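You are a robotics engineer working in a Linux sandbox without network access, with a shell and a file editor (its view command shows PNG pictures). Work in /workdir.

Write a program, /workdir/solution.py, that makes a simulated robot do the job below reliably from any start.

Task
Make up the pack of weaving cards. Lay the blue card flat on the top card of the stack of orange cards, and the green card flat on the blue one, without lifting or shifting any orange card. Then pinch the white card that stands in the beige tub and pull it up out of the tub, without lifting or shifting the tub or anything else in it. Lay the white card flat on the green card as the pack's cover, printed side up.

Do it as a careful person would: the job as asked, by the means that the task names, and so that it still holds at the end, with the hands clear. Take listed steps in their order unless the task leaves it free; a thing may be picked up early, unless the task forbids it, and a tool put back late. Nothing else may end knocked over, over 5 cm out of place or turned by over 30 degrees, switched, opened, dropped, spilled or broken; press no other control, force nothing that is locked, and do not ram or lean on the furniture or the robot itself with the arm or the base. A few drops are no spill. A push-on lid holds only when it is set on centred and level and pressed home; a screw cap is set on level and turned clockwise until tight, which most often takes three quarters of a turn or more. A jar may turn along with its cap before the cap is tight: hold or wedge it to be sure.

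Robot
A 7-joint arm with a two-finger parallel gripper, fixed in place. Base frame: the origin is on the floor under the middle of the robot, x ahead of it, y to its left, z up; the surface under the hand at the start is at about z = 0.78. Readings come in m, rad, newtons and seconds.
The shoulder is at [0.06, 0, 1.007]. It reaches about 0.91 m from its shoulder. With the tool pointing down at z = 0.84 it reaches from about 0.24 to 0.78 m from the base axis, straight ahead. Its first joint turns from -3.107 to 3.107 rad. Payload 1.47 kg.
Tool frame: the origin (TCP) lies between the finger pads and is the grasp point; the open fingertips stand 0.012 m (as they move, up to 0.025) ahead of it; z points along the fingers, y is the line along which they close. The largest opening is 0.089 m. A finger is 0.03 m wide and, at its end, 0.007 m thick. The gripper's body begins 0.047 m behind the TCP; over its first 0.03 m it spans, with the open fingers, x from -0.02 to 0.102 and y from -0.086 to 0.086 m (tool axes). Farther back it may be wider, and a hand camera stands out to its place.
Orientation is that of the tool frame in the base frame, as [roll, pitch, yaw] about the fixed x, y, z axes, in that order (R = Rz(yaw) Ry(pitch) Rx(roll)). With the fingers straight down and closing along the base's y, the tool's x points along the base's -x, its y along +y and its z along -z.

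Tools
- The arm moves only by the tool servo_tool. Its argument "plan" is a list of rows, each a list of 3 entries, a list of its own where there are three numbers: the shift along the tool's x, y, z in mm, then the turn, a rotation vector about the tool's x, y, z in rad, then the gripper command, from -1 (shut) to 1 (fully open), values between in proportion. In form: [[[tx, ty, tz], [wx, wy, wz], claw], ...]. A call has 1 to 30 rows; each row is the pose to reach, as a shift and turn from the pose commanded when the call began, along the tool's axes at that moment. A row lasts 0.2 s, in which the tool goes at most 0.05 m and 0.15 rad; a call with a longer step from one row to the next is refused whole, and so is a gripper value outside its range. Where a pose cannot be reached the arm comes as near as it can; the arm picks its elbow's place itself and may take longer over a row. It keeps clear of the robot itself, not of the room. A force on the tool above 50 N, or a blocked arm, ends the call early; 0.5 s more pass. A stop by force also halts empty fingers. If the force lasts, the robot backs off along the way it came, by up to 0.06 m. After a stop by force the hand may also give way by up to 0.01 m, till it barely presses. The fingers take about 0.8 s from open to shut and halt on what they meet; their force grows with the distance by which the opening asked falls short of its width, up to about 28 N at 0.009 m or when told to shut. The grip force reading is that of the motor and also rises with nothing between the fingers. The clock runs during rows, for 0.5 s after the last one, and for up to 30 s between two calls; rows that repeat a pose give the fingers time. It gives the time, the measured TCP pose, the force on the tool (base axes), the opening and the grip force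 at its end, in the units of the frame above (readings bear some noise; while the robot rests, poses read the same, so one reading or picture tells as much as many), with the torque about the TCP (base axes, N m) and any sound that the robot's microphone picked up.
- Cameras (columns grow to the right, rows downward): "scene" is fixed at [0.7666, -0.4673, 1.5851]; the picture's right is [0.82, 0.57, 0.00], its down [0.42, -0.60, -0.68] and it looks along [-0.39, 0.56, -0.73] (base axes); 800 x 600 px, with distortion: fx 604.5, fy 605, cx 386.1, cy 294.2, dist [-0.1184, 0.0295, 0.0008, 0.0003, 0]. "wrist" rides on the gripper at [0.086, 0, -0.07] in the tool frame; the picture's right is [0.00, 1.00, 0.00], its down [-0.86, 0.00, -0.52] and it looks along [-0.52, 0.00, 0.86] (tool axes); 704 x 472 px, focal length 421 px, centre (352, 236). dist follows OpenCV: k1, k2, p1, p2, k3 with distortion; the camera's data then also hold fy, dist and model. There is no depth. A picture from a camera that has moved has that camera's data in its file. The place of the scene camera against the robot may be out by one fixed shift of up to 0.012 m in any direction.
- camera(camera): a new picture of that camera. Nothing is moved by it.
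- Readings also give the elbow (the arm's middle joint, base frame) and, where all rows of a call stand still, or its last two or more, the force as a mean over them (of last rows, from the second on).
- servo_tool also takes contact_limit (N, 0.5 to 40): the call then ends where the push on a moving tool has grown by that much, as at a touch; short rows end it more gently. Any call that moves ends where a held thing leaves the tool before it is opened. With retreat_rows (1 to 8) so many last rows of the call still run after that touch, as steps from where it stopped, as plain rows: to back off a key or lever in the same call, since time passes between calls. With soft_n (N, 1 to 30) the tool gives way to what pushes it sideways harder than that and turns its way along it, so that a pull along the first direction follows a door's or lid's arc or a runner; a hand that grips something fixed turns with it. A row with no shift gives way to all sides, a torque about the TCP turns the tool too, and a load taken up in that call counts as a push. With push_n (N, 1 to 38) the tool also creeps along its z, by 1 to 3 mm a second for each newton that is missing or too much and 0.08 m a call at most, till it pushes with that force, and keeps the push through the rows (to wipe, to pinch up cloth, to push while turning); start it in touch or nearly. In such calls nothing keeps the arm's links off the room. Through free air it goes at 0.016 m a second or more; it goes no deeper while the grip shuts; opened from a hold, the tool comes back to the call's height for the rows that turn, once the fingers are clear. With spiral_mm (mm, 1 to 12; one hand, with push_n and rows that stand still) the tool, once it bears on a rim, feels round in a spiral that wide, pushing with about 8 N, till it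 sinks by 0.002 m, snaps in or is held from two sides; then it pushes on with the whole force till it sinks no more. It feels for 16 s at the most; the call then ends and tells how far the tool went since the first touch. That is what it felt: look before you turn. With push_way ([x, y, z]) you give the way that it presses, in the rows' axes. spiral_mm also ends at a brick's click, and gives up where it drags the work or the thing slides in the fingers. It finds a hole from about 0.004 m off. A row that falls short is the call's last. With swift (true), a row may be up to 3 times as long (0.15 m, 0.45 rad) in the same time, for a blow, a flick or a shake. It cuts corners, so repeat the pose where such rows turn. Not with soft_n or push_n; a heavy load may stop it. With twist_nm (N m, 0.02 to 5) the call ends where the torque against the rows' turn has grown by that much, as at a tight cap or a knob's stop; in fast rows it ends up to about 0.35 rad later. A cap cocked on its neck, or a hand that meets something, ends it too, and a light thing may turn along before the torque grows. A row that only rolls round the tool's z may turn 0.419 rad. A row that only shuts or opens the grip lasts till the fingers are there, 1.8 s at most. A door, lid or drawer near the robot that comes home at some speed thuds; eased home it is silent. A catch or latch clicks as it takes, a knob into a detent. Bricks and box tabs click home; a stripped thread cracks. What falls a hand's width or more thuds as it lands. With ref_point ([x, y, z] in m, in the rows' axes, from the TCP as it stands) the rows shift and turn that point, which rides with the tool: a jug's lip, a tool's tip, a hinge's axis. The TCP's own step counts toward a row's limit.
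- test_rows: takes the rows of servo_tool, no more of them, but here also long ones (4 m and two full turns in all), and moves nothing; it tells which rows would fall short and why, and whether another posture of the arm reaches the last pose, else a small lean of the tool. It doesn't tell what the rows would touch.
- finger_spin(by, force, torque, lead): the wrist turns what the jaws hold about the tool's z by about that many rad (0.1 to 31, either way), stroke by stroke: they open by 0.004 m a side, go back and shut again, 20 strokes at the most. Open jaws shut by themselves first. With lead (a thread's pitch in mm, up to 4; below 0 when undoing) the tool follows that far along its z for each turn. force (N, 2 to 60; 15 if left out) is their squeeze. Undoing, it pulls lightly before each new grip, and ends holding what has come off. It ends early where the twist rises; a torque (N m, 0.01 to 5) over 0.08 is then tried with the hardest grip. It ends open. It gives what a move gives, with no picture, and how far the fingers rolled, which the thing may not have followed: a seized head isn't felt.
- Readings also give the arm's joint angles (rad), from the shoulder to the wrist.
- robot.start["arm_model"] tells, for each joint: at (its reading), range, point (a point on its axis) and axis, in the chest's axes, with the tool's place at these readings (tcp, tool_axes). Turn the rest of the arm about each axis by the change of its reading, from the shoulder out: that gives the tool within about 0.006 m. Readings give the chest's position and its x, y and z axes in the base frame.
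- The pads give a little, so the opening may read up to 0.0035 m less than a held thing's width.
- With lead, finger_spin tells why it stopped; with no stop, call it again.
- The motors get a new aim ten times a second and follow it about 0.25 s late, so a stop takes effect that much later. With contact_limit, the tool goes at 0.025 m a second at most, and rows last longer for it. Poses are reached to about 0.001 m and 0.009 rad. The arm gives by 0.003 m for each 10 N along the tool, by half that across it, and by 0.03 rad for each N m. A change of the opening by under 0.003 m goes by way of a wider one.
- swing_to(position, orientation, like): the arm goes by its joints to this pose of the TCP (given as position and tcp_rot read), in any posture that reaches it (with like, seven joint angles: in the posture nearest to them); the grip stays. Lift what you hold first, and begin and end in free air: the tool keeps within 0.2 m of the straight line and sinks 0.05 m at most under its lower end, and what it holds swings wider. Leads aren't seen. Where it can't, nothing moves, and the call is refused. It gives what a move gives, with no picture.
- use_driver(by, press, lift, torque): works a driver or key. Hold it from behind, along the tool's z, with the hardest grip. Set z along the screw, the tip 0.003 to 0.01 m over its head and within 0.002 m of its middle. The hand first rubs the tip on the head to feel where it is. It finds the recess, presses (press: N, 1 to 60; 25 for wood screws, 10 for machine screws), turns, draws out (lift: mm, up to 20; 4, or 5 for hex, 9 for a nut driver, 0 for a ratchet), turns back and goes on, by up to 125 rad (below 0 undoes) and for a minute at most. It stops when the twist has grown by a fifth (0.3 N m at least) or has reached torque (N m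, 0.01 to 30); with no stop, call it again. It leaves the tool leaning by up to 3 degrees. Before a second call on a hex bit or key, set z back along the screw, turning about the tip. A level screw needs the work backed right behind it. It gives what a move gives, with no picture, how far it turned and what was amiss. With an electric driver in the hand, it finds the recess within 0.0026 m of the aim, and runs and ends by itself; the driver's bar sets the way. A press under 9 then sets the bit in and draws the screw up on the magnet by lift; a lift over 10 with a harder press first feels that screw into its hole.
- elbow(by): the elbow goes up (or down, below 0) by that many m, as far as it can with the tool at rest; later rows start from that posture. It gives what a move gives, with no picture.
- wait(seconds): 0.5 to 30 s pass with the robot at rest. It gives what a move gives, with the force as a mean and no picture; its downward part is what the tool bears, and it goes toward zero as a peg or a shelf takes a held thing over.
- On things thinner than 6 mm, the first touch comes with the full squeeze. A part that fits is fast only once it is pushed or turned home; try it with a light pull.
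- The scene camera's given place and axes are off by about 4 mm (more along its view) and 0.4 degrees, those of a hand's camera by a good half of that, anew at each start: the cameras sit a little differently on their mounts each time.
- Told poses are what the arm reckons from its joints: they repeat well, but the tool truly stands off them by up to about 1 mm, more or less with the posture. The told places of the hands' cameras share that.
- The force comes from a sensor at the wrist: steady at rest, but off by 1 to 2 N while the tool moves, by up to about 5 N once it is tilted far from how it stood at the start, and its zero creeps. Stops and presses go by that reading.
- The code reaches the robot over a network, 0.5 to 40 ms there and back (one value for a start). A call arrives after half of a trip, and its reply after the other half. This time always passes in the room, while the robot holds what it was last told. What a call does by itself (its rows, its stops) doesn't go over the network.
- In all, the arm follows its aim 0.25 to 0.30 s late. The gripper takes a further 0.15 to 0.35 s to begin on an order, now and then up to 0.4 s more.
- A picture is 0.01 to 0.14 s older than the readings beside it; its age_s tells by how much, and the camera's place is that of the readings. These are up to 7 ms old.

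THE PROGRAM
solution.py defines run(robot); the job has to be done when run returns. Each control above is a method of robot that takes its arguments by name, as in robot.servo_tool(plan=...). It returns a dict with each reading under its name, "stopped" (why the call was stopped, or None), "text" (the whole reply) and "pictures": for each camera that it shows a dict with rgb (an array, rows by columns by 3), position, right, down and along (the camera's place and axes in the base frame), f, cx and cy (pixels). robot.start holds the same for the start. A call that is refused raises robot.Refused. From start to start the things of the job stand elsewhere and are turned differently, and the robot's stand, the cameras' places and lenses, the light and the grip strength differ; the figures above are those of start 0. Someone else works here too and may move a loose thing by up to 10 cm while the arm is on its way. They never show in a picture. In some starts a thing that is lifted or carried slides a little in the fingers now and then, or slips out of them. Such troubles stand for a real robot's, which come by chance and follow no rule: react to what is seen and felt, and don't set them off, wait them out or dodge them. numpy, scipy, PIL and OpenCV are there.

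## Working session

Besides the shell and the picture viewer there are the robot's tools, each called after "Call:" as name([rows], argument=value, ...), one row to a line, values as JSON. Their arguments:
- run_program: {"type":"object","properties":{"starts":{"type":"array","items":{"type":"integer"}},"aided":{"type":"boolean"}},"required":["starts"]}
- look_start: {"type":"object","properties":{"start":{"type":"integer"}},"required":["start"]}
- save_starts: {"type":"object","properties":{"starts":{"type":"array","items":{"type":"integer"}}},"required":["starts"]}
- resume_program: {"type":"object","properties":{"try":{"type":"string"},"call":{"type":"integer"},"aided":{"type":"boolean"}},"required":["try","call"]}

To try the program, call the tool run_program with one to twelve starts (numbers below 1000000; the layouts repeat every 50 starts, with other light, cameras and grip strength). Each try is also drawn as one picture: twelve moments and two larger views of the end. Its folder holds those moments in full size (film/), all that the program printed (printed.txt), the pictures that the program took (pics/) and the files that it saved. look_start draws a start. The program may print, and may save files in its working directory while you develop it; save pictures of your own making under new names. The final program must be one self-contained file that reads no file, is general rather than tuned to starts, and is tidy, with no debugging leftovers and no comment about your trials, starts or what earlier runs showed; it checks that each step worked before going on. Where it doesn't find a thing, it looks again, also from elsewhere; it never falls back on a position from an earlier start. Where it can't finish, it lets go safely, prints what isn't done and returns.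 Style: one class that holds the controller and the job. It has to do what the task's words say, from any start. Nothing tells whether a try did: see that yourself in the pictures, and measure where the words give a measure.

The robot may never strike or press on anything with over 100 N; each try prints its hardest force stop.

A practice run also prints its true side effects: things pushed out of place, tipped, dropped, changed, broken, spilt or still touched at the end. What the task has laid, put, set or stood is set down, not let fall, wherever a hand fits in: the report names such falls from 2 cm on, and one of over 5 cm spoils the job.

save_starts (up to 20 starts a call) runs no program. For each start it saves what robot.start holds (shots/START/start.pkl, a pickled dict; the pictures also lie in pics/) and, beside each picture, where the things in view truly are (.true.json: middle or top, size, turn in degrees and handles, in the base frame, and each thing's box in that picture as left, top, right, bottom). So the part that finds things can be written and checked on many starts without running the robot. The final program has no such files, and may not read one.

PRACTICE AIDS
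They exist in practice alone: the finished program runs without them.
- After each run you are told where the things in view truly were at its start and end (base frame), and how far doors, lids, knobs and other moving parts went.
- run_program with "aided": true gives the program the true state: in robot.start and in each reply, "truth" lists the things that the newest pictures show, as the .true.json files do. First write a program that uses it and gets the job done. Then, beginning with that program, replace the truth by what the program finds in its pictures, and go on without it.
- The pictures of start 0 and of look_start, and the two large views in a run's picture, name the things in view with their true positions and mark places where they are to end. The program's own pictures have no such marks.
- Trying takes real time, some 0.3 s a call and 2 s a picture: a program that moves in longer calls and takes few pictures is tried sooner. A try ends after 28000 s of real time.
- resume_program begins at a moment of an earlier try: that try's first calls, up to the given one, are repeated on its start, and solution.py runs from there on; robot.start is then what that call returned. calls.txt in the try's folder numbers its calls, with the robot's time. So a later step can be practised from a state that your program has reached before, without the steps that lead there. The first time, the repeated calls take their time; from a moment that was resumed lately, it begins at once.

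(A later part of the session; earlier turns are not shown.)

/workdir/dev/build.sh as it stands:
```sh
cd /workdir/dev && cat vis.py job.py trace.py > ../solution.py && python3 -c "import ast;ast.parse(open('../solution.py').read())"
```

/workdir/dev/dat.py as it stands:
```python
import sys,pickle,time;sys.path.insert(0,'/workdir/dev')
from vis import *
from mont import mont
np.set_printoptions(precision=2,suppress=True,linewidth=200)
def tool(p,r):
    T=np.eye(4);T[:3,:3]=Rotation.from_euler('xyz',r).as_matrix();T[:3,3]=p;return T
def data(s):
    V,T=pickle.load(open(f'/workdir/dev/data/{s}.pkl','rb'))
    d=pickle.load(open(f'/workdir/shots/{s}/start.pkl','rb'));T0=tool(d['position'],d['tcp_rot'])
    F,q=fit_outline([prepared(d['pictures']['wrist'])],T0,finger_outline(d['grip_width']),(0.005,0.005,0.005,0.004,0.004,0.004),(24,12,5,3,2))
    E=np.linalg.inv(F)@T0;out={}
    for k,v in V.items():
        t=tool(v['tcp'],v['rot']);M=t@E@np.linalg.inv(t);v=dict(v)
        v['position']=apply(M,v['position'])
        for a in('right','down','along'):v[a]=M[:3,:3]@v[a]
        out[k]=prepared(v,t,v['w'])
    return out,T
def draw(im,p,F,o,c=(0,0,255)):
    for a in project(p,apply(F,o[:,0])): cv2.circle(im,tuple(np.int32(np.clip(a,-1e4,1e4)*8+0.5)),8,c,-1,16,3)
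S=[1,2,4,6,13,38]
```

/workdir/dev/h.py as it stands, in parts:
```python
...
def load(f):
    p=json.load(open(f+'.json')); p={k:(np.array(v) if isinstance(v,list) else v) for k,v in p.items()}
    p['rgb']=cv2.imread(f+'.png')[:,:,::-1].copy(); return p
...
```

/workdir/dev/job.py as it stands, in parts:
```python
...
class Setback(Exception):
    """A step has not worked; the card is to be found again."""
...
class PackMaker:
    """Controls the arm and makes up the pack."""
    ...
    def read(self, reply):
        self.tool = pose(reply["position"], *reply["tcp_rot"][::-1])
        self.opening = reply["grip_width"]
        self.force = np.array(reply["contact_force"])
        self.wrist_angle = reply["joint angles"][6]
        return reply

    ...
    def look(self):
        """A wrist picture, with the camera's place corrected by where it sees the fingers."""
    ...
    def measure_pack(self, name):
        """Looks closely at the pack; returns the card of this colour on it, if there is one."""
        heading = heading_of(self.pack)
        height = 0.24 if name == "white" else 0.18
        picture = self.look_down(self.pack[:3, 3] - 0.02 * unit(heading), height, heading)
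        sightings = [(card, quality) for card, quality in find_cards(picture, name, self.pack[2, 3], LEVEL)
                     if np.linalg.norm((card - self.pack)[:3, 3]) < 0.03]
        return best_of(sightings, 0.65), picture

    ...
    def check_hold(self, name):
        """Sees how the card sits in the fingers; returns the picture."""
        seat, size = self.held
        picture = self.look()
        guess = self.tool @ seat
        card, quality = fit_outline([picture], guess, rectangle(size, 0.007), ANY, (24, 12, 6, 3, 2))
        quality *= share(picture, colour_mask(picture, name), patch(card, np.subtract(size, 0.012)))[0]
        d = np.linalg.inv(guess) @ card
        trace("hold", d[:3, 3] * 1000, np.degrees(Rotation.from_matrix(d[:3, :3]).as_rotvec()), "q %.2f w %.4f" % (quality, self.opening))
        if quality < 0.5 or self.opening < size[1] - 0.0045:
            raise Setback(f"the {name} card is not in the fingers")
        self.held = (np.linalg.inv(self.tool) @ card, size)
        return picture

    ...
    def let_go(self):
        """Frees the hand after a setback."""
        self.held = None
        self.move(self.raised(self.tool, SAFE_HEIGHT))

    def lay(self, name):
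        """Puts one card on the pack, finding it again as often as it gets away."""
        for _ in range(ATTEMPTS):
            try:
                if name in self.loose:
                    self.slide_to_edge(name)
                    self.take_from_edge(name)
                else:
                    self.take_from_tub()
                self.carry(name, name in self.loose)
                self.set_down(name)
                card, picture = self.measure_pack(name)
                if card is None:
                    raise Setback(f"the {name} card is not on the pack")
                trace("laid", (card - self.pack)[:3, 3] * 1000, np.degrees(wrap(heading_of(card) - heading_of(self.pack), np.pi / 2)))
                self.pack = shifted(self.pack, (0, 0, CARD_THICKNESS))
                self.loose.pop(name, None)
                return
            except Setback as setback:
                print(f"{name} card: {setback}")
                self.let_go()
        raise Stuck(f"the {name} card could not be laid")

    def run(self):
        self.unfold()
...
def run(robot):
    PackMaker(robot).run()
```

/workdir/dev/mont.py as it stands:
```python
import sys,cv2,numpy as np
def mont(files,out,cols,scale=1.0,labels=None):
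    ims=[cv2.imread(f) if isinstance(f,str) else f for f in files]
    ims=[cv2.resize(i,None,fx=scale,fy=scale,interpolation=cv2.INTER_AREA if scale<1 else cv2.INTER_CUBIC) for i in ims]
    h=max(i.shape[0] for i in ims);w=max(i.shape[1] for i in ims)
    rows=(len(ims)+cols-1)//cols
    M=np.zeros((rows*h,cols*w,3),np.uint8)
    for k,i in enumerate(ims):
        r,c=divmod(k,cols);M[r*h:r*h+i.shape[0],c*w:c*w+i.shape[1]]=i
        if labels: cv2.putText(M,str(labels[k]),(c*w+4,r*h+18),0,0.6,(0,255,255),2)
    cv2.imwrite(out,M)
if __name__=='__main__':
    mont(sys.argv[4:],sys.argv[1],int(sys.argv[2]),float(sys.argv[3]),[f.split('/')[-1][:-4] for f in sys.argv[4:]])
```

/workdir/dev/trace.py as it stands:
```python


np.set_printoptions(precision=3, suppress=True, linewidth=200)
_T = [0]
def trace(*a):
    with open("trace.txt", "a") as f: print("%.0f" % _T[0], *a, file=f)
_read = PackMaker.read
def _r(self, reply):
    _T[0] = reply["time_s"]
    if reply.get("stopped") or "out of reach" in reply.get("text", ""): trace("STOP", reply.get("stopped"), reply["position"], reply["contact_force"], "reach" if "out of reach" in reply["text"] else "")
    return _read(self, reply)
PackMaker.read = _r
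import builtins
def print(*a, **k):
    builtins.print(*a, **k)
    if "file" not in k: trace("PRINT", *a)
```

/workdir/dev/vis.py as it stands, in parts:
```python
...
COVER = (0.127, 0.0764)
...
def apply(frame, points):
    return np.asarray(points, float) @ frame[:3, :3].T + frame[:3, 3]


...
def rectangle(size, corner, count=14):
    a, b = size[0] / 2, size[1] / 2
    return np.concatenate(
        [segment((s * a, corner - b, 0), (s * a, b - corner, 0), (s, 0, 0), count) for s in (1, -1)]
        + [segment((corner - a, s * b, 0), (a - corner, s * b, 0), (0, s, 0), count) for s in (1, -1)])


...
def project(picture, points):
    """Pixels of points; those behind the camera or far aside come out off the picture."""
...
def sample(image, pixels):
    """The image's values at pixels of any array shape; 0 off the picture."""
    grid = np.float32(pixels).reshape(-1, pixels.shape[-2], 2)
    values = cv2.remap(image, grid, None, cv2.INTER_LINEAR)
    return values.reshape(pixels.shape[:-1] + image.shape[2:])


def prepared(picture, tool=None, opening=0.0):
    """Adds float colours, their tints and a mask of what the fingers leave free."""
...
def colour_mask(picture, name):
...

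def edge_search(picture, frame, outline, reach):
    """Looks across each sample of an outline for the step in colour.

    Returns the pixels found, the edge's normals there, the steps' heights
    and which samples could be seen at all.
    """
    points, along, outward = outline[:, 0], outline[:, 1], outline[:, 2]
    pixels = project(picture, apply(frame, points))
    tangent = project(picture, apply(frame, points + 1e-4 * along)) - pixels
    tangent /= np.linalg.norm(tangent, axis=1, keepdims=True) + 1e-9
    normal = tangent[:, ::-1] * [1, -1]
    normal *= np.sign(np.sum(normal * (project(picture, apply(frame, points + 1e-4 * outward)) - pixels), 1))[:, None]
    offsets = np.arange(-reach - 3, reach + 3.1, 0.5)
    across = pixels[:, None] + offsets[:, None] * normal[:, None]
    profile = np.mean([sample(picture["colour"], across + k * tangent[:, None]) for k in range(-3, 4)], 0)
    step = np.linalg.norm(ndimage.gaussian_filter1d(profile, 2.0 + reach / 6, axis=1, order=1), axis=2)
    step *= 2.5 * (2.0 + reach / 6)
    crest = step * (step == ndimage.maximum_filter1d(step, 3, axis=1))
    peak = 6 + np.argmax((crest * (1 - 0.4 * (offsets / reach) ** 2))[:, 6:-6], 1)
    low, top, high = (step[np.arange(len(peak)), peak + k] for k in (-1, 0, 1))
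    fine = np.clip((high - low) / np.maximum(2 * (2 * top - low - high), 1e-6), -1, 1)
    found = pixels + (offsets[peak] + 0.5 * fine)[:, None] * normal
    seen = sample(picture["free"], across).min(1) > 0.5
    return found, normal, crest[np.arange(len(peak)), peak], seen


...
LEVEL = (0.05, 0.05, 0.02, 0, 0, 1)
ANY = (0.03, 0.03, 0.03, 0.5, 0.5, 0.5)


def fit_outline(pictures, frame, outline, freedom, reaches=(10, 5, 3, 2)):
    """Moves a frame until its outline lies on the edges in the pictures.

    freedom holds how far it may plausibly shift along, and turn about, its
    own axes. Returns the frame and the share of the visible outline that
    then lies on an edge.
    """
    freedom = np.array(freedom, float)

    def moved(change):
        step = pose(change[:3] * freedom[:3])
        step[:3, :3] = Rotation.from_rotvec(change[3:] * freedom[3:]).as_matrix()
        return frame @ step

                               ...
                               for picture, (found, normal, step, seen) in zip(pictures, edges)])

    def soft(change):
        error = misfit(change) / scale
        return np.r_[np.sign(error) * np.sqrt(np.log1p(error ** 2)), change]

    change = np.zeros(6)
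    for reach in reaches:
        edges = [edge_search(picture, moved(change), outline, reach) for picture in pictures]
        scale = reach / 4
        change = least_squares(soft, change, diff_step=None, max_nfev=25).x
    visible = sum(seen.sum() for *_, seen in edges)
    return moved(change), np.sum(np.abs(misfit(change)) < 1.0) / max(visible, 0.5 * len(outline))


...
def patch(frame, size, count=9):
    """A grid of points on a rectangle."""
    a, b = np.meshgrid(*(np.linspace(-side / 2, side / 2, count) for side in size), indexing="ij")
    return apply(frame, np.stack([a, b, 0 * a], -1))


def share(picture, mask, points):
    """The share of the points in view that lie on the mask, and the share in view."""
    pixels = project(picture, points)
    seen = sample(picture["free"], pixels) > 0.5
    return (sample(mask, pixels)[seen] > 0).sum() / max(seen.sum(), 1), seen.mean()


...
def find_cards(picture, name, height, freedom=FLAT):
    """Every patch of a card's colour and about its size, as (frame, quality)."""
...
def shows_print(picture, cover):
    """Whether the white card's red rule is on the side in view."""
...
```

View /workdir/dev/a.png

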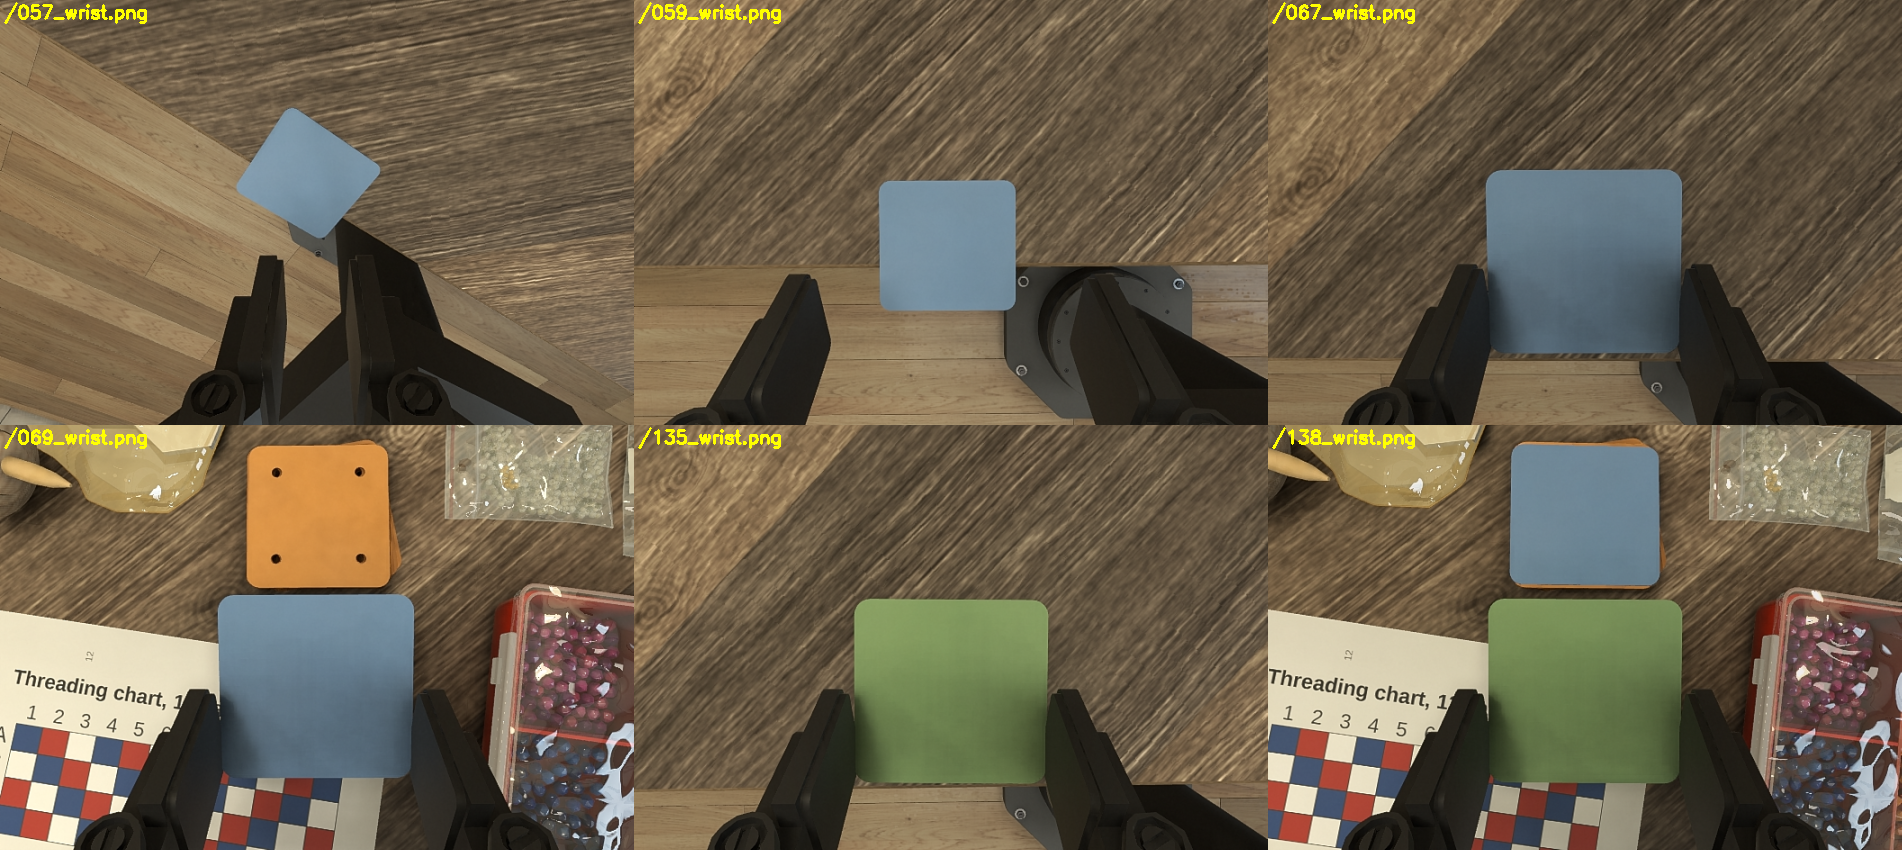

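```bash
cd /workdir/dev && cat >> trace.py <<'E'
import pickle
_look = PackMaker.look
_L = []
def _l(self):
    p = _look(self)
    _L.append(dict({k: v for k, v in p.items() if k in ("position", "right", "down", "along", "f", "cx", "cy")}, tool=self.tool, opening=self.opening, held=self.held, t=_T[0], table=self.table, pack=self.pack, edge=self.edge, tub=self.tub, loose=dict(self.loose)))
    pickle.dump(_L, open("looks.pkl", "wb"))
    trace("   look", len(_L) - 1) if 0 else None
    return p
PackMaker.look = _l
E
cat >> dat.py <<'E'
import glob
def looks(run):
    d=glob.glob(f'/workdir/runs/{run}')[0];L=pickle.load(open(d+'/looks.pkl','rb'));f=sorted(glob.glob(d+'/pics/*wrist.png'))[1:]
    for l,n in zip(L,f): l['file']=n
    return L
def pic(l):
    return prepared(dict(l,rgb=cv2.imread(l['file'])[:,:,::-1].copy()),l['tool'],l['opening'])
E
python3 - <<'E'
s=open('vis.py').read()
a=s.index('def edge_search');b=s.index('FLAT = ')
s=s[:a]+'''def edge_search(picture, frame, outline, reach, tint=None):
    """Looks across each sample of an outline for the step in colour.

    With a tint, only steps count that the colour of that name reaches from
    inside. Returns the pixels found, the edge's normals there, the steps'
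    heights and which samples are in view.
    """
    points, along, outward = outline[:, 0], outline[:, 1], outline[:, 2]
    pixels = project(picture, apply(frame, points))
    tangent = project(picture, apply(frame, points + 1e-4 * along)) - pixels
    tangent /= np.linalg.norm(tangent, axis=1, keepdims=True) + 1e-9
    normal = tangent[:, ::-1] * [1, -1]
    normal *= np.sign(np.sum(normal * (project(picture, apply(frame, points + 1e-4 * outward)) - pixels), 1))[:, None]
    offsets = np.arange(-reach - 3, reach + 3.1, 0.5)
    across = pixels[:, None] + offsets[:, None] * normal[:, None]
    profile = np.mean([sample(picture["colour"], across + k * tangent[:, None]) for k in range(-3, 4)], 0)
    blur = 2.0 + reach / 6
    step = 2.5 * blur * np.linalg.norm(ndimage.gaussian_filter1d(profile, blur, axis=1, order=1), axis=2)
    free = ndimage.minimum_filter1d(sample(picture["free"], across), 9, axis=1) > 0.5
    crest = step * free * (step == ndimage.maximum_filter1d(step, 3, axis=1))
    weight = 1 - 0.4 * (offsets / reach) ** 2
    if tint is not None:
        inside = sample(colour_mask(picture, tint), across - 3 * normal[:, None]) > 0
        crest *= np.cumsum(~inside, 1) < 3
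        weight = weight * np.exp(-(np.cumsum(np.maximum(crest - 8, 0), 1) - np.maximum(crest - 8, 0)) / 20)
    peak = 6 + np.argmax((crest * weight)[:, 6:-6], 1)
    rows = np.arange(len(peak))
    low, top, high = (step[rows, peak + k] for k in (-1, 0, 1))
    fine = np.clip((high - low) / np.maximum(2 * (2 * top - low - high), 1e-6), -1, 1)
    found = pixels + (offsets[peak] + 0.5 * fine)[:, None] * normal
    return found, normal, crest[rows, peak], free[:, len(offsets) // 2]


'''+s[b:]
s=s.replace("def fit_outline(pictures, frame, outline, freedom, reaches=(10, 5, 3, 2)):","def fit_outline(pictures, frame, outline, freedom, reaches, tint=None):").replace("edge_search(picture, moved(change), outline, reach) for","edge_search(picture, moved(change), outline, reach, tint) for")
s=s.replace("ANY = (0.03, 0.03, 0.03, 0.5, 0.5, 0.5)","ANY = (0.03, 0.03, 0.03, 0.5, 0.5, 0.5)\nPINCHED = (0.005, 0.001, 0.003, 0.02, 0.08, 0.02)")
open('vis.py','w').write(s)
s=open('job.py').read()
s=s.replace("rectangle(size, 0.007), ANY, (24, 12, 6, 3, 2))","rectangle(size, 0.007), PINCHED, (24, 12, 6, 3, 2),\n                                    None if name == \"white\" else name)")
open('job.py','w').write(s)
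E
sh build.sh
```

```text
(no output)
```

Call:
run_program(starts=[0])

```text
start 0: the program crashed; ended at 273 s after 171 calls; force stops 0; side effects: none; picture: runs/014_start0/film.png
truly, at the start (base frame, m): blue card blank middle [0.542, 0.303, 0.781], turned 158.0 degrees; weaving card middle [0.749, 0.221, 0.789], turned -83.0 degrees; green card blank middle [0.546, 0.132, 0.78], turned 41.0 degrees; pasteboard stock card middle [0.397, -0.17, 0.845], turned 85.0 degrees; waste tub middle [0.399, -0.143, 0.828], turned -5.0 degrees; brass bead bangle middle [0.399, -0.143, 0.787], turned -5.0 degrees; blue bead jar lid middle [0.35, -0.51, 0.837], turned -90.0 degrees; bead dish middle [0.5, -0.47, 0.796], turned -90.0 degrees; bead box lid middle [0.671, 0.073, 0.805], turned to -0.0 degrees (shut 0.0, open 170.0)
truly, at the end (base frame, m): pasteboard stock card middle [0.748, 0.22, 0.792], turned 6.0 degrees; waste tub middle [0.399, -0.143, 0.828], turned -5.0 degrees; brass bead bangle middle [0.399, -0.143, 0.787], turned -5.0 degrees; blue bead jar lid middle [0.35, -0.51, 0.837], turned -90.0 degrees; bead dish middle [0.5, -0.47, 0.796], turned -90.0 degrees; blue bead jar middle [0.35, -0.51, 0.81], turned -90.0 degrees; bead box lid middle [0.671, 0.073, 0.805], turned to -0.0 degrees (shut 0.0, open 170.0); red bead box middle [0.671, 0.07, 0.792], turned -91.0 degrees
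truly, parts that move: bead box lid turns from 0 (shut) to 170 (open) degrees: -0 at the start, -0 to -0 on the way, -0 at the end; bead scale tare button slides from 0 (shut) to 2 (open) mm: -0 at the start, -0 to -0 on the way, -0 at the end
white card: the white card is not in the fingers
white card: the white card is not on the pack
white card: the white card is not to be seen in the tub
white card: the white card has moved
white card: the white card is not to be seen in the tub
white card: the white card is not to be seen in the tub
Traceback (most recent call last):
  File "solution.py", line 945, in run
    PackMaker(robot).run()
    ~~~~~~~~~~~~~~~~~~~~^^
  File "solution.py", line 940, in run
    self.lay(name)
    ~~~~~~~~^^^^^^
  File "solution.py", line 928, in lay
    raise Stuck(f"the {name} card could not be laid")
<run_path>.Stuck: the white card could not be laid
```

```bash
cd /workdir/runs/ && d=$(ls -d *start0 | tail -1); cat $d/trace.txt | grep -v " at "
```

```text
18 edge [0.272 0.1   0.78 ] tub [ 0.401 -0.144  0.875] pack [0.749 0.22  0.79 ] 6.475477456158505
90 before pinch [ 0.351 -0.117  0.   ] q 1.00
94 pinch 0.0609 of 0.0612 [-0.8 -0.6  1.3]
96 hold [ 1.561 -1.573  0.914] [-0.656 -0.204  0.104] q 0.97 w 0.0609
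101 hold [ 0.023 -0.093 -0.101] [0.278 0.155 0.115] q 1.00 w 0.0609
104 down dip 7.0 False [-0.032 -0.803  0.991] [-0.1 -0.5  0.2]
108 laid [-1.113 -0.838  0.102] 0.4110438721631574
184 before pinch [ 0.026 -0.387  0.   ] q 1.00
188 pinch 0.0609 of 0.0612 [ 0.4  0.  -0.1]
191 hold [ 0.935 -0.853  0.76 ] [-0.213 -0.811  0.11 ] q 0.97 w 0.0609
195 hold [-0.476 -0.489 -0.047] [ 0.032 -0.055  0.148] q 1.00 w 0.0609
198 down dip 6.0 False [-0.373  0.24  -0.068] [ 0.4 -0.3  0. ]
203 laid [-0.955 -0.365  2.45 ] 0.2561881041120222
207 cover [ 0.397 -0.17   0.846] [84.685 59.569] q 0.98 True
212 cover close [-0.092  0.627 -0.044] q 1.00
216 pinch 0.0762 of 0.0764 [ 0.6  0.4 -0.5]
220 hold [ 1.583 -0.684  1.066] [-1.785 -1.856  0.957] q 0.14 w 0.0762
220 PRINT white card: the white card is not in the fingers
225 cover [ 0.404 -0.155  0.839] [112.009  48.76 ] q 1.00 True
231 cover close [-0.584  0.813 -0.385] q 1.00
236 pinch 0.0762 of 0.0764 [ 0.9  0.2 -0.5]
239 hold [ 0.608 -0.735  0.073] [-0.565  0.04   0.231] q 0.73 w 0.0762
245 hold [ 0.967 -0.263  0.635] [-0.303 -0.058 -0.121] q 0.96 w 0.0762
248 down dip 0.5 False [-1.177 -0.202 -1.017] [ 0.6 -0.3  0.3]
253 PRINT white card: the white card is not on the pack
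258 cover [ 0.418 -0.138  0.839] [-172.808   52.305] q 0.55 False
258 PRINT white card: the white card is not to be seen in the tub
260 cover [ 0.393 -0.162  0.845] [73.13  54.846] q 0.61 False
265 cover close [ 1.421 -1.291 -1.682] q 0.28
265 PRINT white card: the white card has moved
270 cover [ 0.418 -0.149  0.842] [157.57   53.461] q 0.55 False
270 PRINT white card: the white card is not to be seen in the tub
272 cover [ 0.401 -0.165  0.84 ] [86.524 55.733] q 0.55 False
272 PRINT white card: the white card is not to be seen in the tub
```

```bash
cd /workdir/dev && cat > t_h.py <<'E'
from dat import *
L=looks('014_start0');ims=[]
for i,l in enumerate(L):
    if 219<l['t']<254:
        p=pic(l);print(i,round(l['t']),np.median(p['red'][p['free']>0]),p['red'][200,352],p['blue'][200,352],p['light'][200,352])
        if i in(26,29,30,31) or 1:
            im=p['rgb'][:,:,::-1].copy();m=colour_mask(p,'white')>0;im[~m]//=3;ims+=[np.hstack([p['rgb'][:,:,::-1],im])]
mont(ims,'a.png',2,0.6)
E
python3 t_h.py
```

```text
28 220 0.11877183 0.0659559 -0.19047365 181.35623
29 225 0.1577284 0.036237944 -0.1631406 172.86029
30 231 0.1377357 0.05561033 -0.18605174 207.24736
31 239 0.13037468 0.056697875 -0.18661496 212.47662
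32 245 0.07223376 0.04547288 -0.16345184 207.33391
33 253 0.11838811 0.027191002 -0.13626085 208.55907
```

View /workdir/dev/a.png

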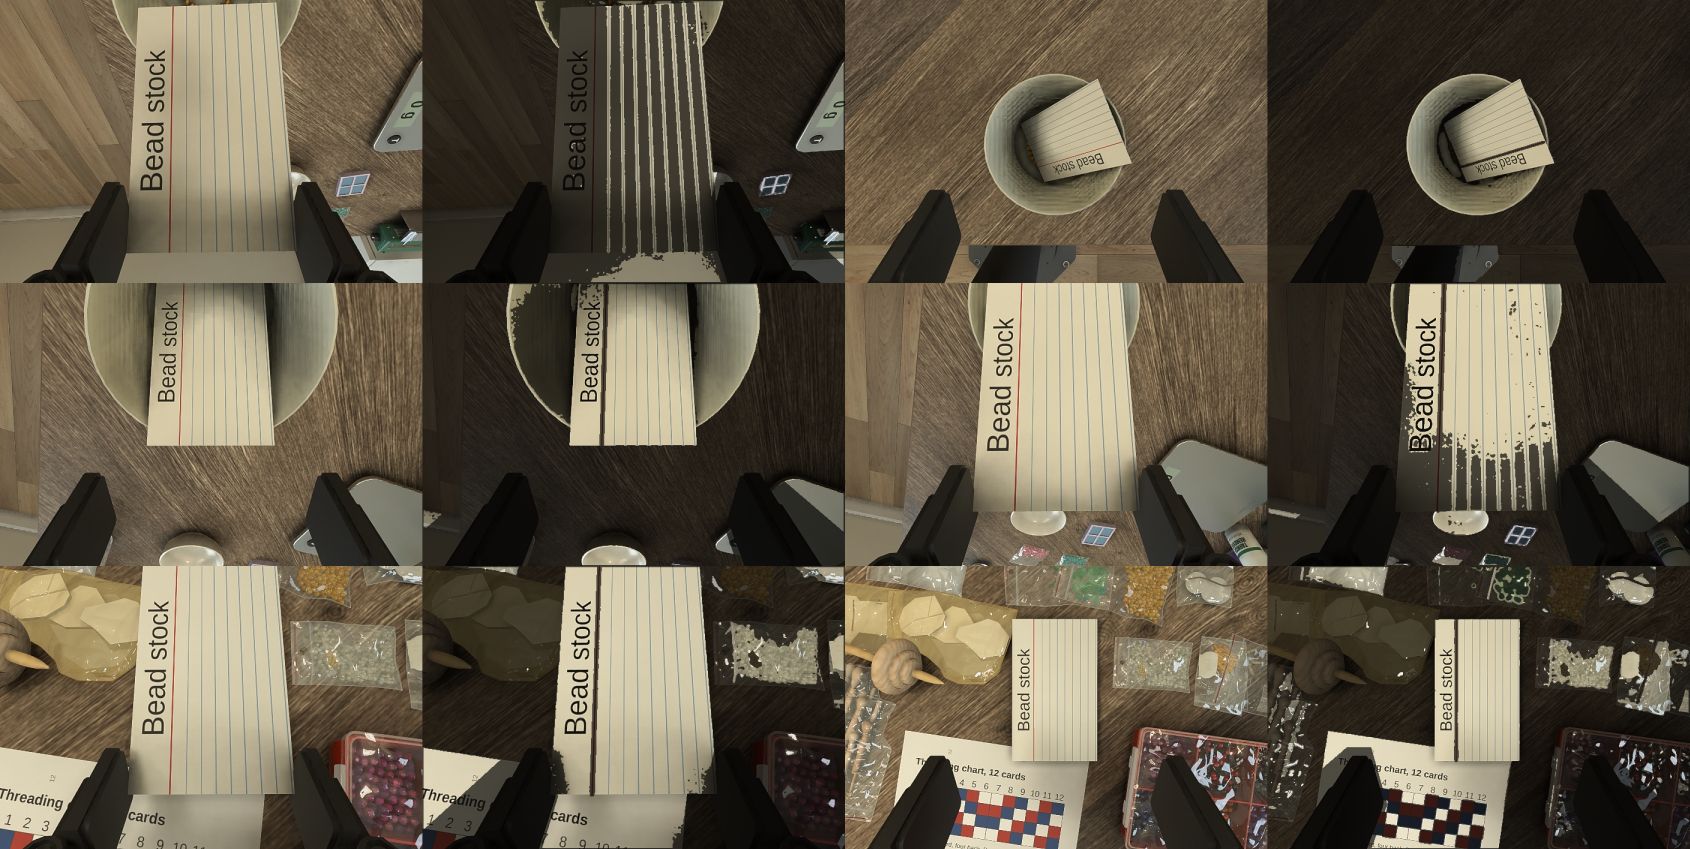

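```bash
cd /workdir/dev && python3 - <<'E'
s=open('job.py').read()
s=s.replace('''        quality *= share(picture, colour_mask(picture, name), patch(card, np.subtract(size, 0.012)))[0]
''','')
s=s.replace('''        if quality < 0.5 or self.opening < size[1] - 0.0045:
            raise Setback(f"the {name} card is not in the fingers")
        self.held = (np.linalg.inv(self.tool) @ card, size)
''','''        if self.opening < size[1] - 0.0045:
            raise Setback(f"the {name} card is not in the fingers")
        if quality > 0.6:
            self.held = (np.linalg.inv(self.tool) @ card, size)
''')
s=s.replace('''        sightings = [(card, quality) for card, quality in find_cards(picture, name, self.pack[2, 3], LEVEL)
''','''        if name == "white":
            card, quality = fit_outline([picture], self.pack, rectangle(COVER, 0.003), LEVEL, (20, 10, 5, 3, 2))
            trace("white on pack q %.2f" % quality, shows_print(picture, card))
            return (card if quality > 0.6 else None), picture
        sightings = [(card, quality) for card, quality in find_cards(picture, name, self.pack[2, 3], LEVEL)
''')
s=s.replace('''            except Setback as setback:
                print(f"{name} card: {setback}")
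                self.let_go()
''','''            except Setback as setback:
                print(f"{name} card: {setback}")
                self.look()
                self.robot.camera(camera="scene")
                self.let_go()
''').replace('''    PackMaker(robot).run()
''','''    try:
        PackMaker(robot).run()
    except (Stuck, Setback) as e:
        print("stuck", e)
''')
open('job.py','w').write(s)
E
sh build.sh
cat > sum.py <<'E'
import sys,glob,re
for d in sorted(glob.glob('/workdir/runs/%s*'%sys.argv[1]),key=lambda d:int(d.split('start')[1])):
    L=open(d+'/trace.txt').read().split('\n');print('==',d.split('/')[-1],'t',L[-2].split()[0],'strokes',sum(' at [' in l for l in L))
    for l in L:
        if re.search(sys.argv[2] if len(sys.argv)>2 else 'PRINT|STOP',l):print('  ',l[:170])
E
```

```text
(no output)
```

Call:
run_program(starts=[1,2,3,4,5,6,7,8])

```text
start 1: the program ran to its end; ended at 379 s after 228 calls; force stops 2, the hardest at 50 N; side effects: none; picture: runs/015_start1/film.png
truly, at the start (base frame, m): blue card blank middle [0.392, 0.12, 0.78], turned -155.0 degrees; weaving card middle [0.749, 0.271, 0.789], turned -83.0 degrees; green card blank middle [0.299, 0.2, 0.78], turned -175.0 degrees; pasteboard stock card middle [0.476, 0.259, 0.845], turned -167.0 degrees; waste tub middle [0.45, 0.253, 0.828], turned 103.0 degrees; brass bead bangle middle [0.45, 0.253, 0.787], turned 103.0 degrees; threading chart middle [0.633, 0.32, 0.78], its own corners [[0.577, 0.41, 0.78], [0.571, 0.234, 0.78], [0.689, 0.23, 0.78], [0.695, 0.406, 0.78]], 100% lying open; bead box lid middle [0.671, 0.123, 0.805], turned to -0.0 degrees (shut 0.0, open 170.0); red bead box middle [0.671, 0.12, 0.792], turned -91.0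 degrees; lace bobbin bag middle [0.679, 0.467, 0.789], turned -90.0 degrees; weaving card middle [0.749, 0.271, 0.789], turned -83.0 degrees; weaving card middle [0.749, 0.272, 0.788], turned -83.0 degrees; weaving card middle [0.75, 0.271, 0.787], turned -84.0 degrees
truly, at the end (base frame, m): pasteboard stock card middle [0.748, 0.272, 0.792], turned 7.0 degrees; waste tub middle [0.45, 0.253, 0.828], turned 103.0 degrees; weaving card middle [0.751, 0.269, 0.783], turned -79.0 degrees; weaving card middle [0.751, 0.269, 0.782], turned -81.0 degrees; weaving card middle [0.752, 0.269, 0.781], turned -77.0 degrees; weaving card middle [0.753, 0.268, 0.78], turned -73.0 degrees; threading chart middle [0.633, 0.32, 0.78], its own corners [[0.577, 0.41, 0.78], [0.571, 0.234, 0.78], [0.689, 0.23, 0.78], [0.695, 0.406, 0.78]], 100% lying open; bead box lid middle [0.671, 0.123, 0.805], turned to -0.0 degrees (shut 0.0, open 170.0); clear seed bead bag middle [0.782, 0.182, 0.783], turned -90.0 degrees; red bead box middle [0.671, 0.12, 0.792], turned -91.0 degrees; drop spindle middle [0.77, 0.479, 0.796], turned -13.0 degrees; old shell piece bag middle [0.786, 0.373, 0.786], turned -90.0 degrees; green bead bag middle [0.855, 0.279, 0.786], turned -90.0 degrees; amber bead bag middle [0.858, 0.226, 0.786], turned -90.0 degrees; gold bugle bead bag middle [0.78, 0.116, 0.783], turned -90.0 degrees; lace bobbin bag middle [0.679, 0.467, 0.789], turned -90.0 degrees
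truly, parts that move: bead box lid turns from 0 (shut) to 170 (open) degrees: -0 at the start, -0 to -0 on the way, -0 at the end
green card: the card would not slide (stopped in row 8: the force on the tool passed its limit at 50 N (the readings are from after the stop); the commanded pose is now the measured one)
green card: the card would not slide (stopped in row 3: the force on the tool passed its limit at 50 N (the readings are from after the stop); the commanded pose is now the measured one)
green card: the card has left the fingers

start 2: the program ran to its end; ended at 305 s after 188 calls; force stops 0; side effects: none; picture: runs/015_start2/film.png
truly, at the start (base frame, m): blue card blank middle [0.495, 0.203, 0.78], turned -42.0 degrees; weaving card middle [0.799, 0.221, 0.789], turned -83.0 degrees; green card blank middle [0.566, 0.032, 0.78], turned 104.0 degrees; pasteboard stock card middle [0.504, -0.138, 0.845], turned 139.0 degrees; waste tub middle [0.484, -0.12, 0.828], turned 49.0 degrees
truly, at the end (base frame, m): pasteboard stock card middle [0.798, 0.222, 0.792], turned 7.0 degrees; waste tub middle [0.484, -0.12, 0.828], turned 49.0 degrees; weaving card middle [0.803, 0.219, 0.781], turned -77.0 degrees; threading chart middle [0.683, 0.27, 0.78], its own corners [[0.627, 0.36, 0.78], [0.621, 0.184, 0.78], [0.739, 0.18, 0.78], [0.745, 0.356, 0.78]], 100% lying open; bead box lid middle [0.721, 0.073, 0.805], turned to -0.0 degrees (shut 0.0, open 170.0); clear seed bead bag middle [0.832, 0.132, 0.783], turned -90.0 degrees; drop spindle middle [0.82, 0.429, 0.796], turned -13.0 degrees; old shell piece bag middle [0.836, 0.323, 0.786], turned -90.0 degrees; red bead box middle [0.721, 0.07, 0.792], turned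 -91.0 degrees; green bead bag middle [0.905, 0.229, 0.786], turned -90.0 degrees; amber bead bag middle [0.908, 0.176, 0.786], turned -90.0 degrees; gold bugle bead bag middle [0.83, 0.066, 0.783], turned -90.0 degrees; lace bobbin bag middle [0.729, 0.417, 0.789], turned -90.0 degrees; shell disc bag middle [0.921, 0.094, 0.784], turned -90.0 degrees; bag of spare bags middle [0.909, 0.359, 0.782], turned -90.0 degrees; dark seed bead bag middle [0.94, 0.324, 0.783], turned -90.0 degrees
truly, parts that move: bead box lid turns from 0 (shut) to 170 (open) degrees: -0 at the start, -0 to -0 on the way, -0 at the end; bead scale tare button slides from 0 (shut) to 2 (open) mm: -0 at the start, -0 to -0 on the way, -0 at the end
green card: the card has left the fingers

start 3: the program ran to its end; ended at 203 s after 128 calls; force stops 0; side effects: none; picture: runs/015_start3/film.png
truly, at the start (base frame, m): blue card blank middle [0.436, 0.4, 0.78], turned -55.0 degrees; weaving card middle [0.699, 0.221, 0.789], turned -83.0 degrees; green card blank middle [0.405, 0.244, 0.78], turned -114.0 degrees; pasteboard stock card middle [0.426, 0.037, 0.845], turned 62.0 degrees; waste tub middle [0.439, 0.061, 0.828], turned -28.0 degrees; brass bead bangle middle [0.439, 0.061, 0.787], turned -28.0 degrees; bead box lid middle [0.621, 0.073, 0.805], turned to -0.0 degrees (shut 0.0, open 170.0); red bead box middle [0.621, 0.07, 0.792], turned -91.0 degrees; threading chart middle [0.583, 0.27, 0.78], its own corners [[0.527, 0.36, 0.78], [0.521, 0.184, 0.78], [0.639, 0.18, 0.78], [0.645, 0.356, 0.78]], 100% lying open
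truly, at the end (base frame, m): pasteboard stock card middle [0.699, 0.221, 0.792], turned 7.0 degrees; waste tub middle [0.439, 0.061, 0.828], turned -28.0 degrees; weaving card middle [0.703, 0.219, 0.781], turned -77.0 degrees; threading chart middle [0.583, 0.27, 0.78], its own corners [[0.527, 0.36, 0.78], [0.521, 0.184, 0.78], [0.639, 0.18, 0.78], [0.645, 0.356, 0.78]], 100% lying open; bead box lid middle [0.621, 0.073, 0.805], turned to -0.0 degrees (shut 0.0, open 170.0); clear seed bead bag middle [0.732, 0.132, 0.783], turned -90.0 degrees; drop spindle middle [0.72, 0.429, 0.796], turned -13.0 degrees; red bead box middle [0.621, 0.07, 0.792], turned -91.0 degrees; old shell piece bag middle [0.736, 0.323, 0.786], turned -90.0 degrees; green bead bag middle [0.805, 0.229, 0.786], turned -90.0 degrees; amber bead bag middle [0.808, 0.176, 0.786], turned -90.0 degrees; gold bugle bead bag middle [0.73, 0.066, 0.783], turned -90.0 degrees; lace bobbin bag middle [0.629, 0.417, 0.789], turned -90.0 degrees; shell disc bag middle [0.821, 0.094, 0.784], turned -90.0 degrees; bag of spare bags middle [0.809, 0.359, 0.782], turned -90.0 degrees; dark seed bead bag middle [0.84, 0.324, 0.783], turned -90.0 degrees
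truly, parts that move: bead box lid turns from 0 (shut) to 170 (open) degrees: -0 at the start, -0 to -0 on the way, -0 at the end; bead scale tare button slides from 0 (shut) to 2 (open) mm: -0 at the start, -0 to -0 on the way, -0 at the end

start 4: the program ran to its end; ended at 173 s after 110 calls; force stops 0; side effects: none; picture: runs/015_start4/film.png
truly, at the start (base frame, m): blue card blank middle [0.532, 0.298, 0.78], turned -158.0 degrees; weaving card middle [0.799, 0.271, 0.789], turned -83.0 degrees; green card blank middle [0.38, 0.298, 0.78], turned 88.0 degrees; pasteboard stock card middle [0.588, 0.101, 0.845], turned -144.0 degrees; waste tub middle [0.566, 0.085, 0.828], turned 126.0 degrees; brass bead bangle middle [0.566, 0.085, 0.787], turned 126.0 degrees
truly, at the end (base frame, m): pasteboard stock card middle [0.798, 0.271, 0.792], turned 6.0 degrees; waste tub middle [0.566, 0.085, 0.828], turned 126.0 degrees; threading chart middle [0.683, 0.32, 0.78], its own corners [[0.627, 0.41, 0.78], [0.621, 0.234, 0.78], [0.739, 0.23, 0.78], [0.745, 0.406, 0.78]], 100% lying open; bead box lid middle [0.721, 0.123, 0.805], turned to -0.0 degrees (shut 0.0, open 170.0); clear seed bead bag middle [0.832, 0.182, 0.783], turned -90.0 degrees; red bead box middle [0.721, 0.12, 0.792], turned -91.0 degrees; drop spindle middle [0.82, 0.479, 0.796], turned -13.0 degrees; old shell piece bag middle [0.836, 0.373, 0.786], turned -90.0 degrees; green bead bag middle [0.905, 0.279, 0.786], turned -90.0 degrees; amber bead bag middle [0.908, 0.226, 0.786], turned -90.0 degrees; gold bugle bead bag middle [0.83, 0.116, 0.783], turned -90.0 degrees; lace bobbin bag middle [0.729, 0.467, 0.789], turned -90.0 degrees; shell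 disc bag middle [0.921, 0.144, 0.784], turned -90.0 degrees; bag of spare bags middle [0.909, 0.409, 0.782], turned -90.0 degrees; dark seed bead bag middle [0.94, 0.374, 0.783], turned -90.0 degrees; old card packet middle [0.844, 0.466, 0.782], turned -90.0 degrees
truly, parts that move: bead box lid turns from 0 (shut) to 170 (open) degrees: -0 at the start, -0 to -0 on the way, -0 at the end

start 5: the program ran to its end; ended at 318 s after 209 calls; force stops 1, the hardest at 50 N; side effects: none; picture: runs/015_start5/film.png
truly, at the start (base frame, m): blue card blank middle [0.433, 0.568, 0.78], turned -9.0 degrees; weaving card middle [0.749, 0.271, 0.789], turned -83.0 degrees; green card blank middle [0.482, 0.219, 0.78], turned -142.0 degrees; pasteboard stock card middle [0.345, -0.035, 0.845], turned 1.0 degrees; waste tub middle [0.372, -0.034, 0.828], turned -89.0 degrees
truly, at the end (base frame, m): pasteboard stock card middle [0.749, 0.27, 0.792], turned 7.0 degrees; waste tub middle [0.372, -0.034, 0.828], turned -89.0 degrees; threading chart middle [0.633, 0.32, 0.78], its own corners [[0.577, 0.41, 0.78], [0.571, 0.234, 0.78], [0.689, 0.23, 0.78], [0.695, 0.406, 0.78]], 100% lying open; bead box lid middle [0.671, 0.123, 0.805], turned to -0.0 degrees (shut 0.0, open 170.0); clear seed bead bag middle [0.782, 0.182, 0.783], turned -90.0 degrees; drop spindle middle [0.77, 0.479, 0.796], turned -13.0 degrees; old shell piece bag middle [0.786, 0.373, 0.786], turned -90.0 degrees; red bead box middle [0.671, 0.12, 0.792], turned -91.0 degrees; green bead bag middle [0.855, 0.279, 0.786], turned -90.0 degrees; amber bead bag middle [0.858, 0.226, 0.786], turned -90.0 degrees; gold bugle bead bag middle [0.78, 0.116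, 0.783], turned -90.0 degrees; lace bobbin bag middle [0.679, 0.467, 0.789], turned -90.0 degrees; shell disc bag middle [0.871, 0.144, 0.784], turned -90.0 degrees; bag of spare bags middle [0.859, 0.409, 0.782], turned -90.0 degrees; dark seed bead bag middle [0.89, 0.374, 0.783], turned -90.0 degrees; old card packet middle [0.794, 0.466, 0.782], turned -90.0 degrees
truly, parts that move: bead scale tare button slides from 0 (shut) to 2 (open) mm: -0 at the start, -0 to -0 on the way, -0 at the end; bead box lid turns from 0 (shut) to 170 (open) degrees: -0 at the start, -0 to -0 on the way, -0 at the end
blue card: the card has left the fingers
blue card: the card has left the fingers
green card: the card would not slide (stopped in row 29: the force on the tool passed its limit at 50 N (the readings are from after the stop); the commanded pose is now the measured one)

start 6: the program ran to its end; ended at 172 s after 115 calls; force stops 0; side effects: none; picture: runs/015_start6/film.png
truly, at the start (base frame, m): blue card blank middle [0.405, 0.448, 0.78], turned 145.0 degrees; weaving card middle [0.799, 0.321, 0.789], turned -83.0 degrees; green card blank middle [0.488, 0.435, 0.78], turned -113.0 degrees; pasteboard stock card middle [0.524, 0.172, 0.845], turned -43.0 degrees; waste tub middle [0.543, 0.154, 0.828], turned -133.0 degrees; brass bead bangle middle [0.543, 0.154, 0.787], turned -133.0 degrees; bead box lid middle [0.721, 0.173, 0.805], turned to -0.0 degrees (shut 0.0, open 170.0); red bead box middle [0.721, 0.17, 0.792], turned -91.0 degrees; black bead bag middle [0.83, 0.115, 0.786], turned -90.0 degrees; threading chart middle [0.683, 0.37, 0.78], its own corners [[0.627, 0.46, 0.78], [0.621, 0.284, 0.78], [0.739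, 0.28, 0.78], [0.745, 0.456, 0.78]], 100% lying open
truly, at the end (base frame, m): pasteboard stock card middle [0.799, 0.321, 0.792], turned 7.0 degrees; waste tub middle [0.543, 0.154, 0.828], turned -133.0 degrees; threading chart middle [0.683, 0.37, 0.78], its own corners [[0.627, 0.46, 0.78], [0.621, 0.284, 0.78], [0.739, 0.28, 0.78], [0.745, 0.456, 0.78]], 100% lying open; bead box lid middle [0.721, 0.173, 0.805], turned to -0.0 degrees (shut 0.0, open 170.0); clear seed bead bag middle [0.832, 0.232, 0.783], turned -90.0 degrees; red bead box middle [0.721, 0.17, 0.792], turned -91.0 degrees; drop spindle middle [0.82, 0.529, 0.796], turned -13.0 degrees; old shell piece bag middle [0.836, 0.423, 0.786], turned -90.0 degrees; green bead bag middle [0.905, 0.329, 0.786], turned -90.0 degrees; amber bead bag middle [0.908, 0.276, 0.786], turned -90.0 degrees; gold bugle bead bag middle [0.83, 0.166, 0.783], turned -90.0 degrees; lace bobbin bag middle [0.729, 0.517, 0.789], turned -90.0 degrees; shell disc bag middle [0.921, 0.194, 0.784], turned -90.0 degrees; bag of spare bags middle [0.909, 0.459, 0.782], turned -90.0 degrees; dark seed bead bag middle [0.94, 0.424, 0.783], turned -90.0 degrees; old card packet middle [0.844, 0.516, 0.782], turned -90.0 degrees
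truly, parts that move: bead box lid turns from 0 (shut) to 170 (open) degrees: -0 at the start, -0 to -0 on the way, -0 at the end

start 7: the program ran to its end; ended at 190 s after 125 calls; force stops 0; side effects: none; picture: runs/015_start7/film.png
truly, at the start (base frame, m): blue card blank middle [0.386, 0.365, 0.78], turned 49.0 degrees; weaving card middle [0.799, 0.221, 0.789], turned -83.0 degrees; green card blank middle [0.507, 0.255, 0.78], turned -4.0 degrees; pasteboard stock card middle [0.46, -0.173, 0.845], turned 156.0 degrees; waste tub middle [0.436, -0.162, 0.828], turned 66.0 degrees; threading chart middle [0.683, 0.27, 0.78], its own corners [[0.627, 0.36, 0.78], [0.621, 0.184, 0.78], [0.739, 0.18, 0.78], [0.745, 0.356, 0.78]], 100% lying open; bead box lid middle [0.721, 0.073, 0.805], turned to -0.0 degrees (shut 0.0, open 170.0)
truly, at the end (base frame, m): pasteboard stock card middle [0.798, 0.222, 0.792], turned 7.0 degrees; waste tub middle [0.436, -0.162, 0.828], turned 66.0 degrees; weaving card middle [0.801, 0.219, 0.783], turned -79.0 degrees; weaving card middle [0.802, 0.219, 0.781], turned -77.0 degrees; threading chart middle [0.68, 0.272, 0.78], its own corners [[0.622, 0.36, 0.78], [0.62, 0.184, 0.78], [0.738, 0.183, 0.78], [0.74, 0.359, 0.78]], 100% lying open; bead box lid middle [0.721, 0.073, 0.805], turned to -0.0 degrees (shut 0.0, open 170.0); clear seed bead bag middle [0.832, 0.132, 0.783], turned -90.0 degrees; drop spindle middle [0.82, 0.429, 0.796], turned -13.0 degrees; old shell piece bag middle [0.836, 0.323, 0.786], turned -90.0 degrees; red bead box middle [0.721, 0.07, 0.792], turned -91.0 degrees; green bead bag middle [0.905, 0.229, 0.786], turned -90.0 degrees; amber bead bag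 middle [0.908, 0.176, 0.786], turned -90.0 degrees; gold bugle bead bag middle [0.83, 0.066, 0.783], turned -90.0 degrees; lace bobbin bag middle [0.729, 0.417, 0.789], turned -90.0 degrees; shell disc bag middle [0.921, 0.094, 0.784], turned -90.0 degrees; bag of spare bags middle [0.909, 0.359, 0.782], turned -90.0 degrees
truly, parts that move: bead box lid turns from 0 (shut) to 170 (open) degrees: -0 at the start, -0 to -0 on the way, -0 at the end; bead scale tare button slides from 0 (shut) to 2 (open) mm: -0 at the start, -0 to -0 on the way, -0 at the end

start 8: the program ran to its end; ended at 8 s after 6 calls; force stops 0; side effects: stock card doesn't lie flat; picture: runs/015_start8/film.png
truly, at the start (base frame, m): blue card blank middle [0.402, 0.369, 0.78], turned -162.0 degrees; weaving card middle [0.749, 0.221, 0.789], turned -83.0 degrees; green card blank middle [0.306, -0.036, 0.78], turned 120.0 degrees; pasteboard stock card middle [0.471, 0.11, 0.845], turned 142.0 degrees; waste tub middle [0.45, 0.126, 0.828], turned 52.0 degrees; brass bead bangle middle [0.45, 0.126, 0.787], turned 52.0 degrees; bead box lid middle [0.671, 0.073, 0.805], turned to -0.0 degrees (shut 0.0, open 170.0); red bead box middle [0.671, 0.07, 0.792], turned -91.0 degrees; threading chart middle [0.633, 0.27, 0.78], its own corners [[0.577, 0.36, 0.78], [0.571, 0.184, 0.78], [0.689, 0.18, 0.78], [0.695, 0.356, 0.78]], 100% lying open; weaving card middle [0.749, 0.221, 0.789], turned -83.0 degrees; weaving card middle [0.749, 0.222, 0.788], turned -83.0 degrees; weaving card middle [0.75, 0.221, 0.787], turned -84.0 degrees; weaving card middle [0.75, 0.221, 0.786], turned -83.0 degrees; weaving card middle [0.75, 0.22, 0.785], turned -84.0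 degrees; weaving card middle [0.751, 0.22, 0.784], turned -83.0 degrees; weaving card middle [0.752, 0.22, 0.783], turned -80.0 degrees
truly, at the end (base frame, m): blue card blank middle [0.402, 0.369, 0.78], turned -162.0 degrees; weaving card middle [0.749, 0.221, 0.789], turned -83.0 degrees; green card blank middle [0.306, -0.036, 0.78], turned 120.0 degrees; pasteboard stock card middle [0.471, 0.11, 0.845], turned 142.0 degrees; waste tub middle [0.45, 0.126, 0.828], turned 52.0 degrees; brass bead bangle middle [0.45, 0.126, 0.787], turned 52.0 degrees; bead box lid middle [0.671, 0.073, 0.805], turned to -0.0 degrees (shut 0.0, open 170.0); red bead box middle [0.671, 0.07, 0.792], turned -91.0 degrees; threading chart middle [0.633, 0.27, 0.78], its own corners [[0.577, 0.36, 0.78], [0.571, 0.184, 0.78], [0.689, 0.18, 0.78], [0.695, 0.356, 0.78]], 100% lying open
truly, parts that move: bead box lid turns from 0 (shut) to 170 (open) degrees: -0 at the start, -0 to -0 on the way, -0 at the end
stuck the hand has not arrived (out of reach)
```

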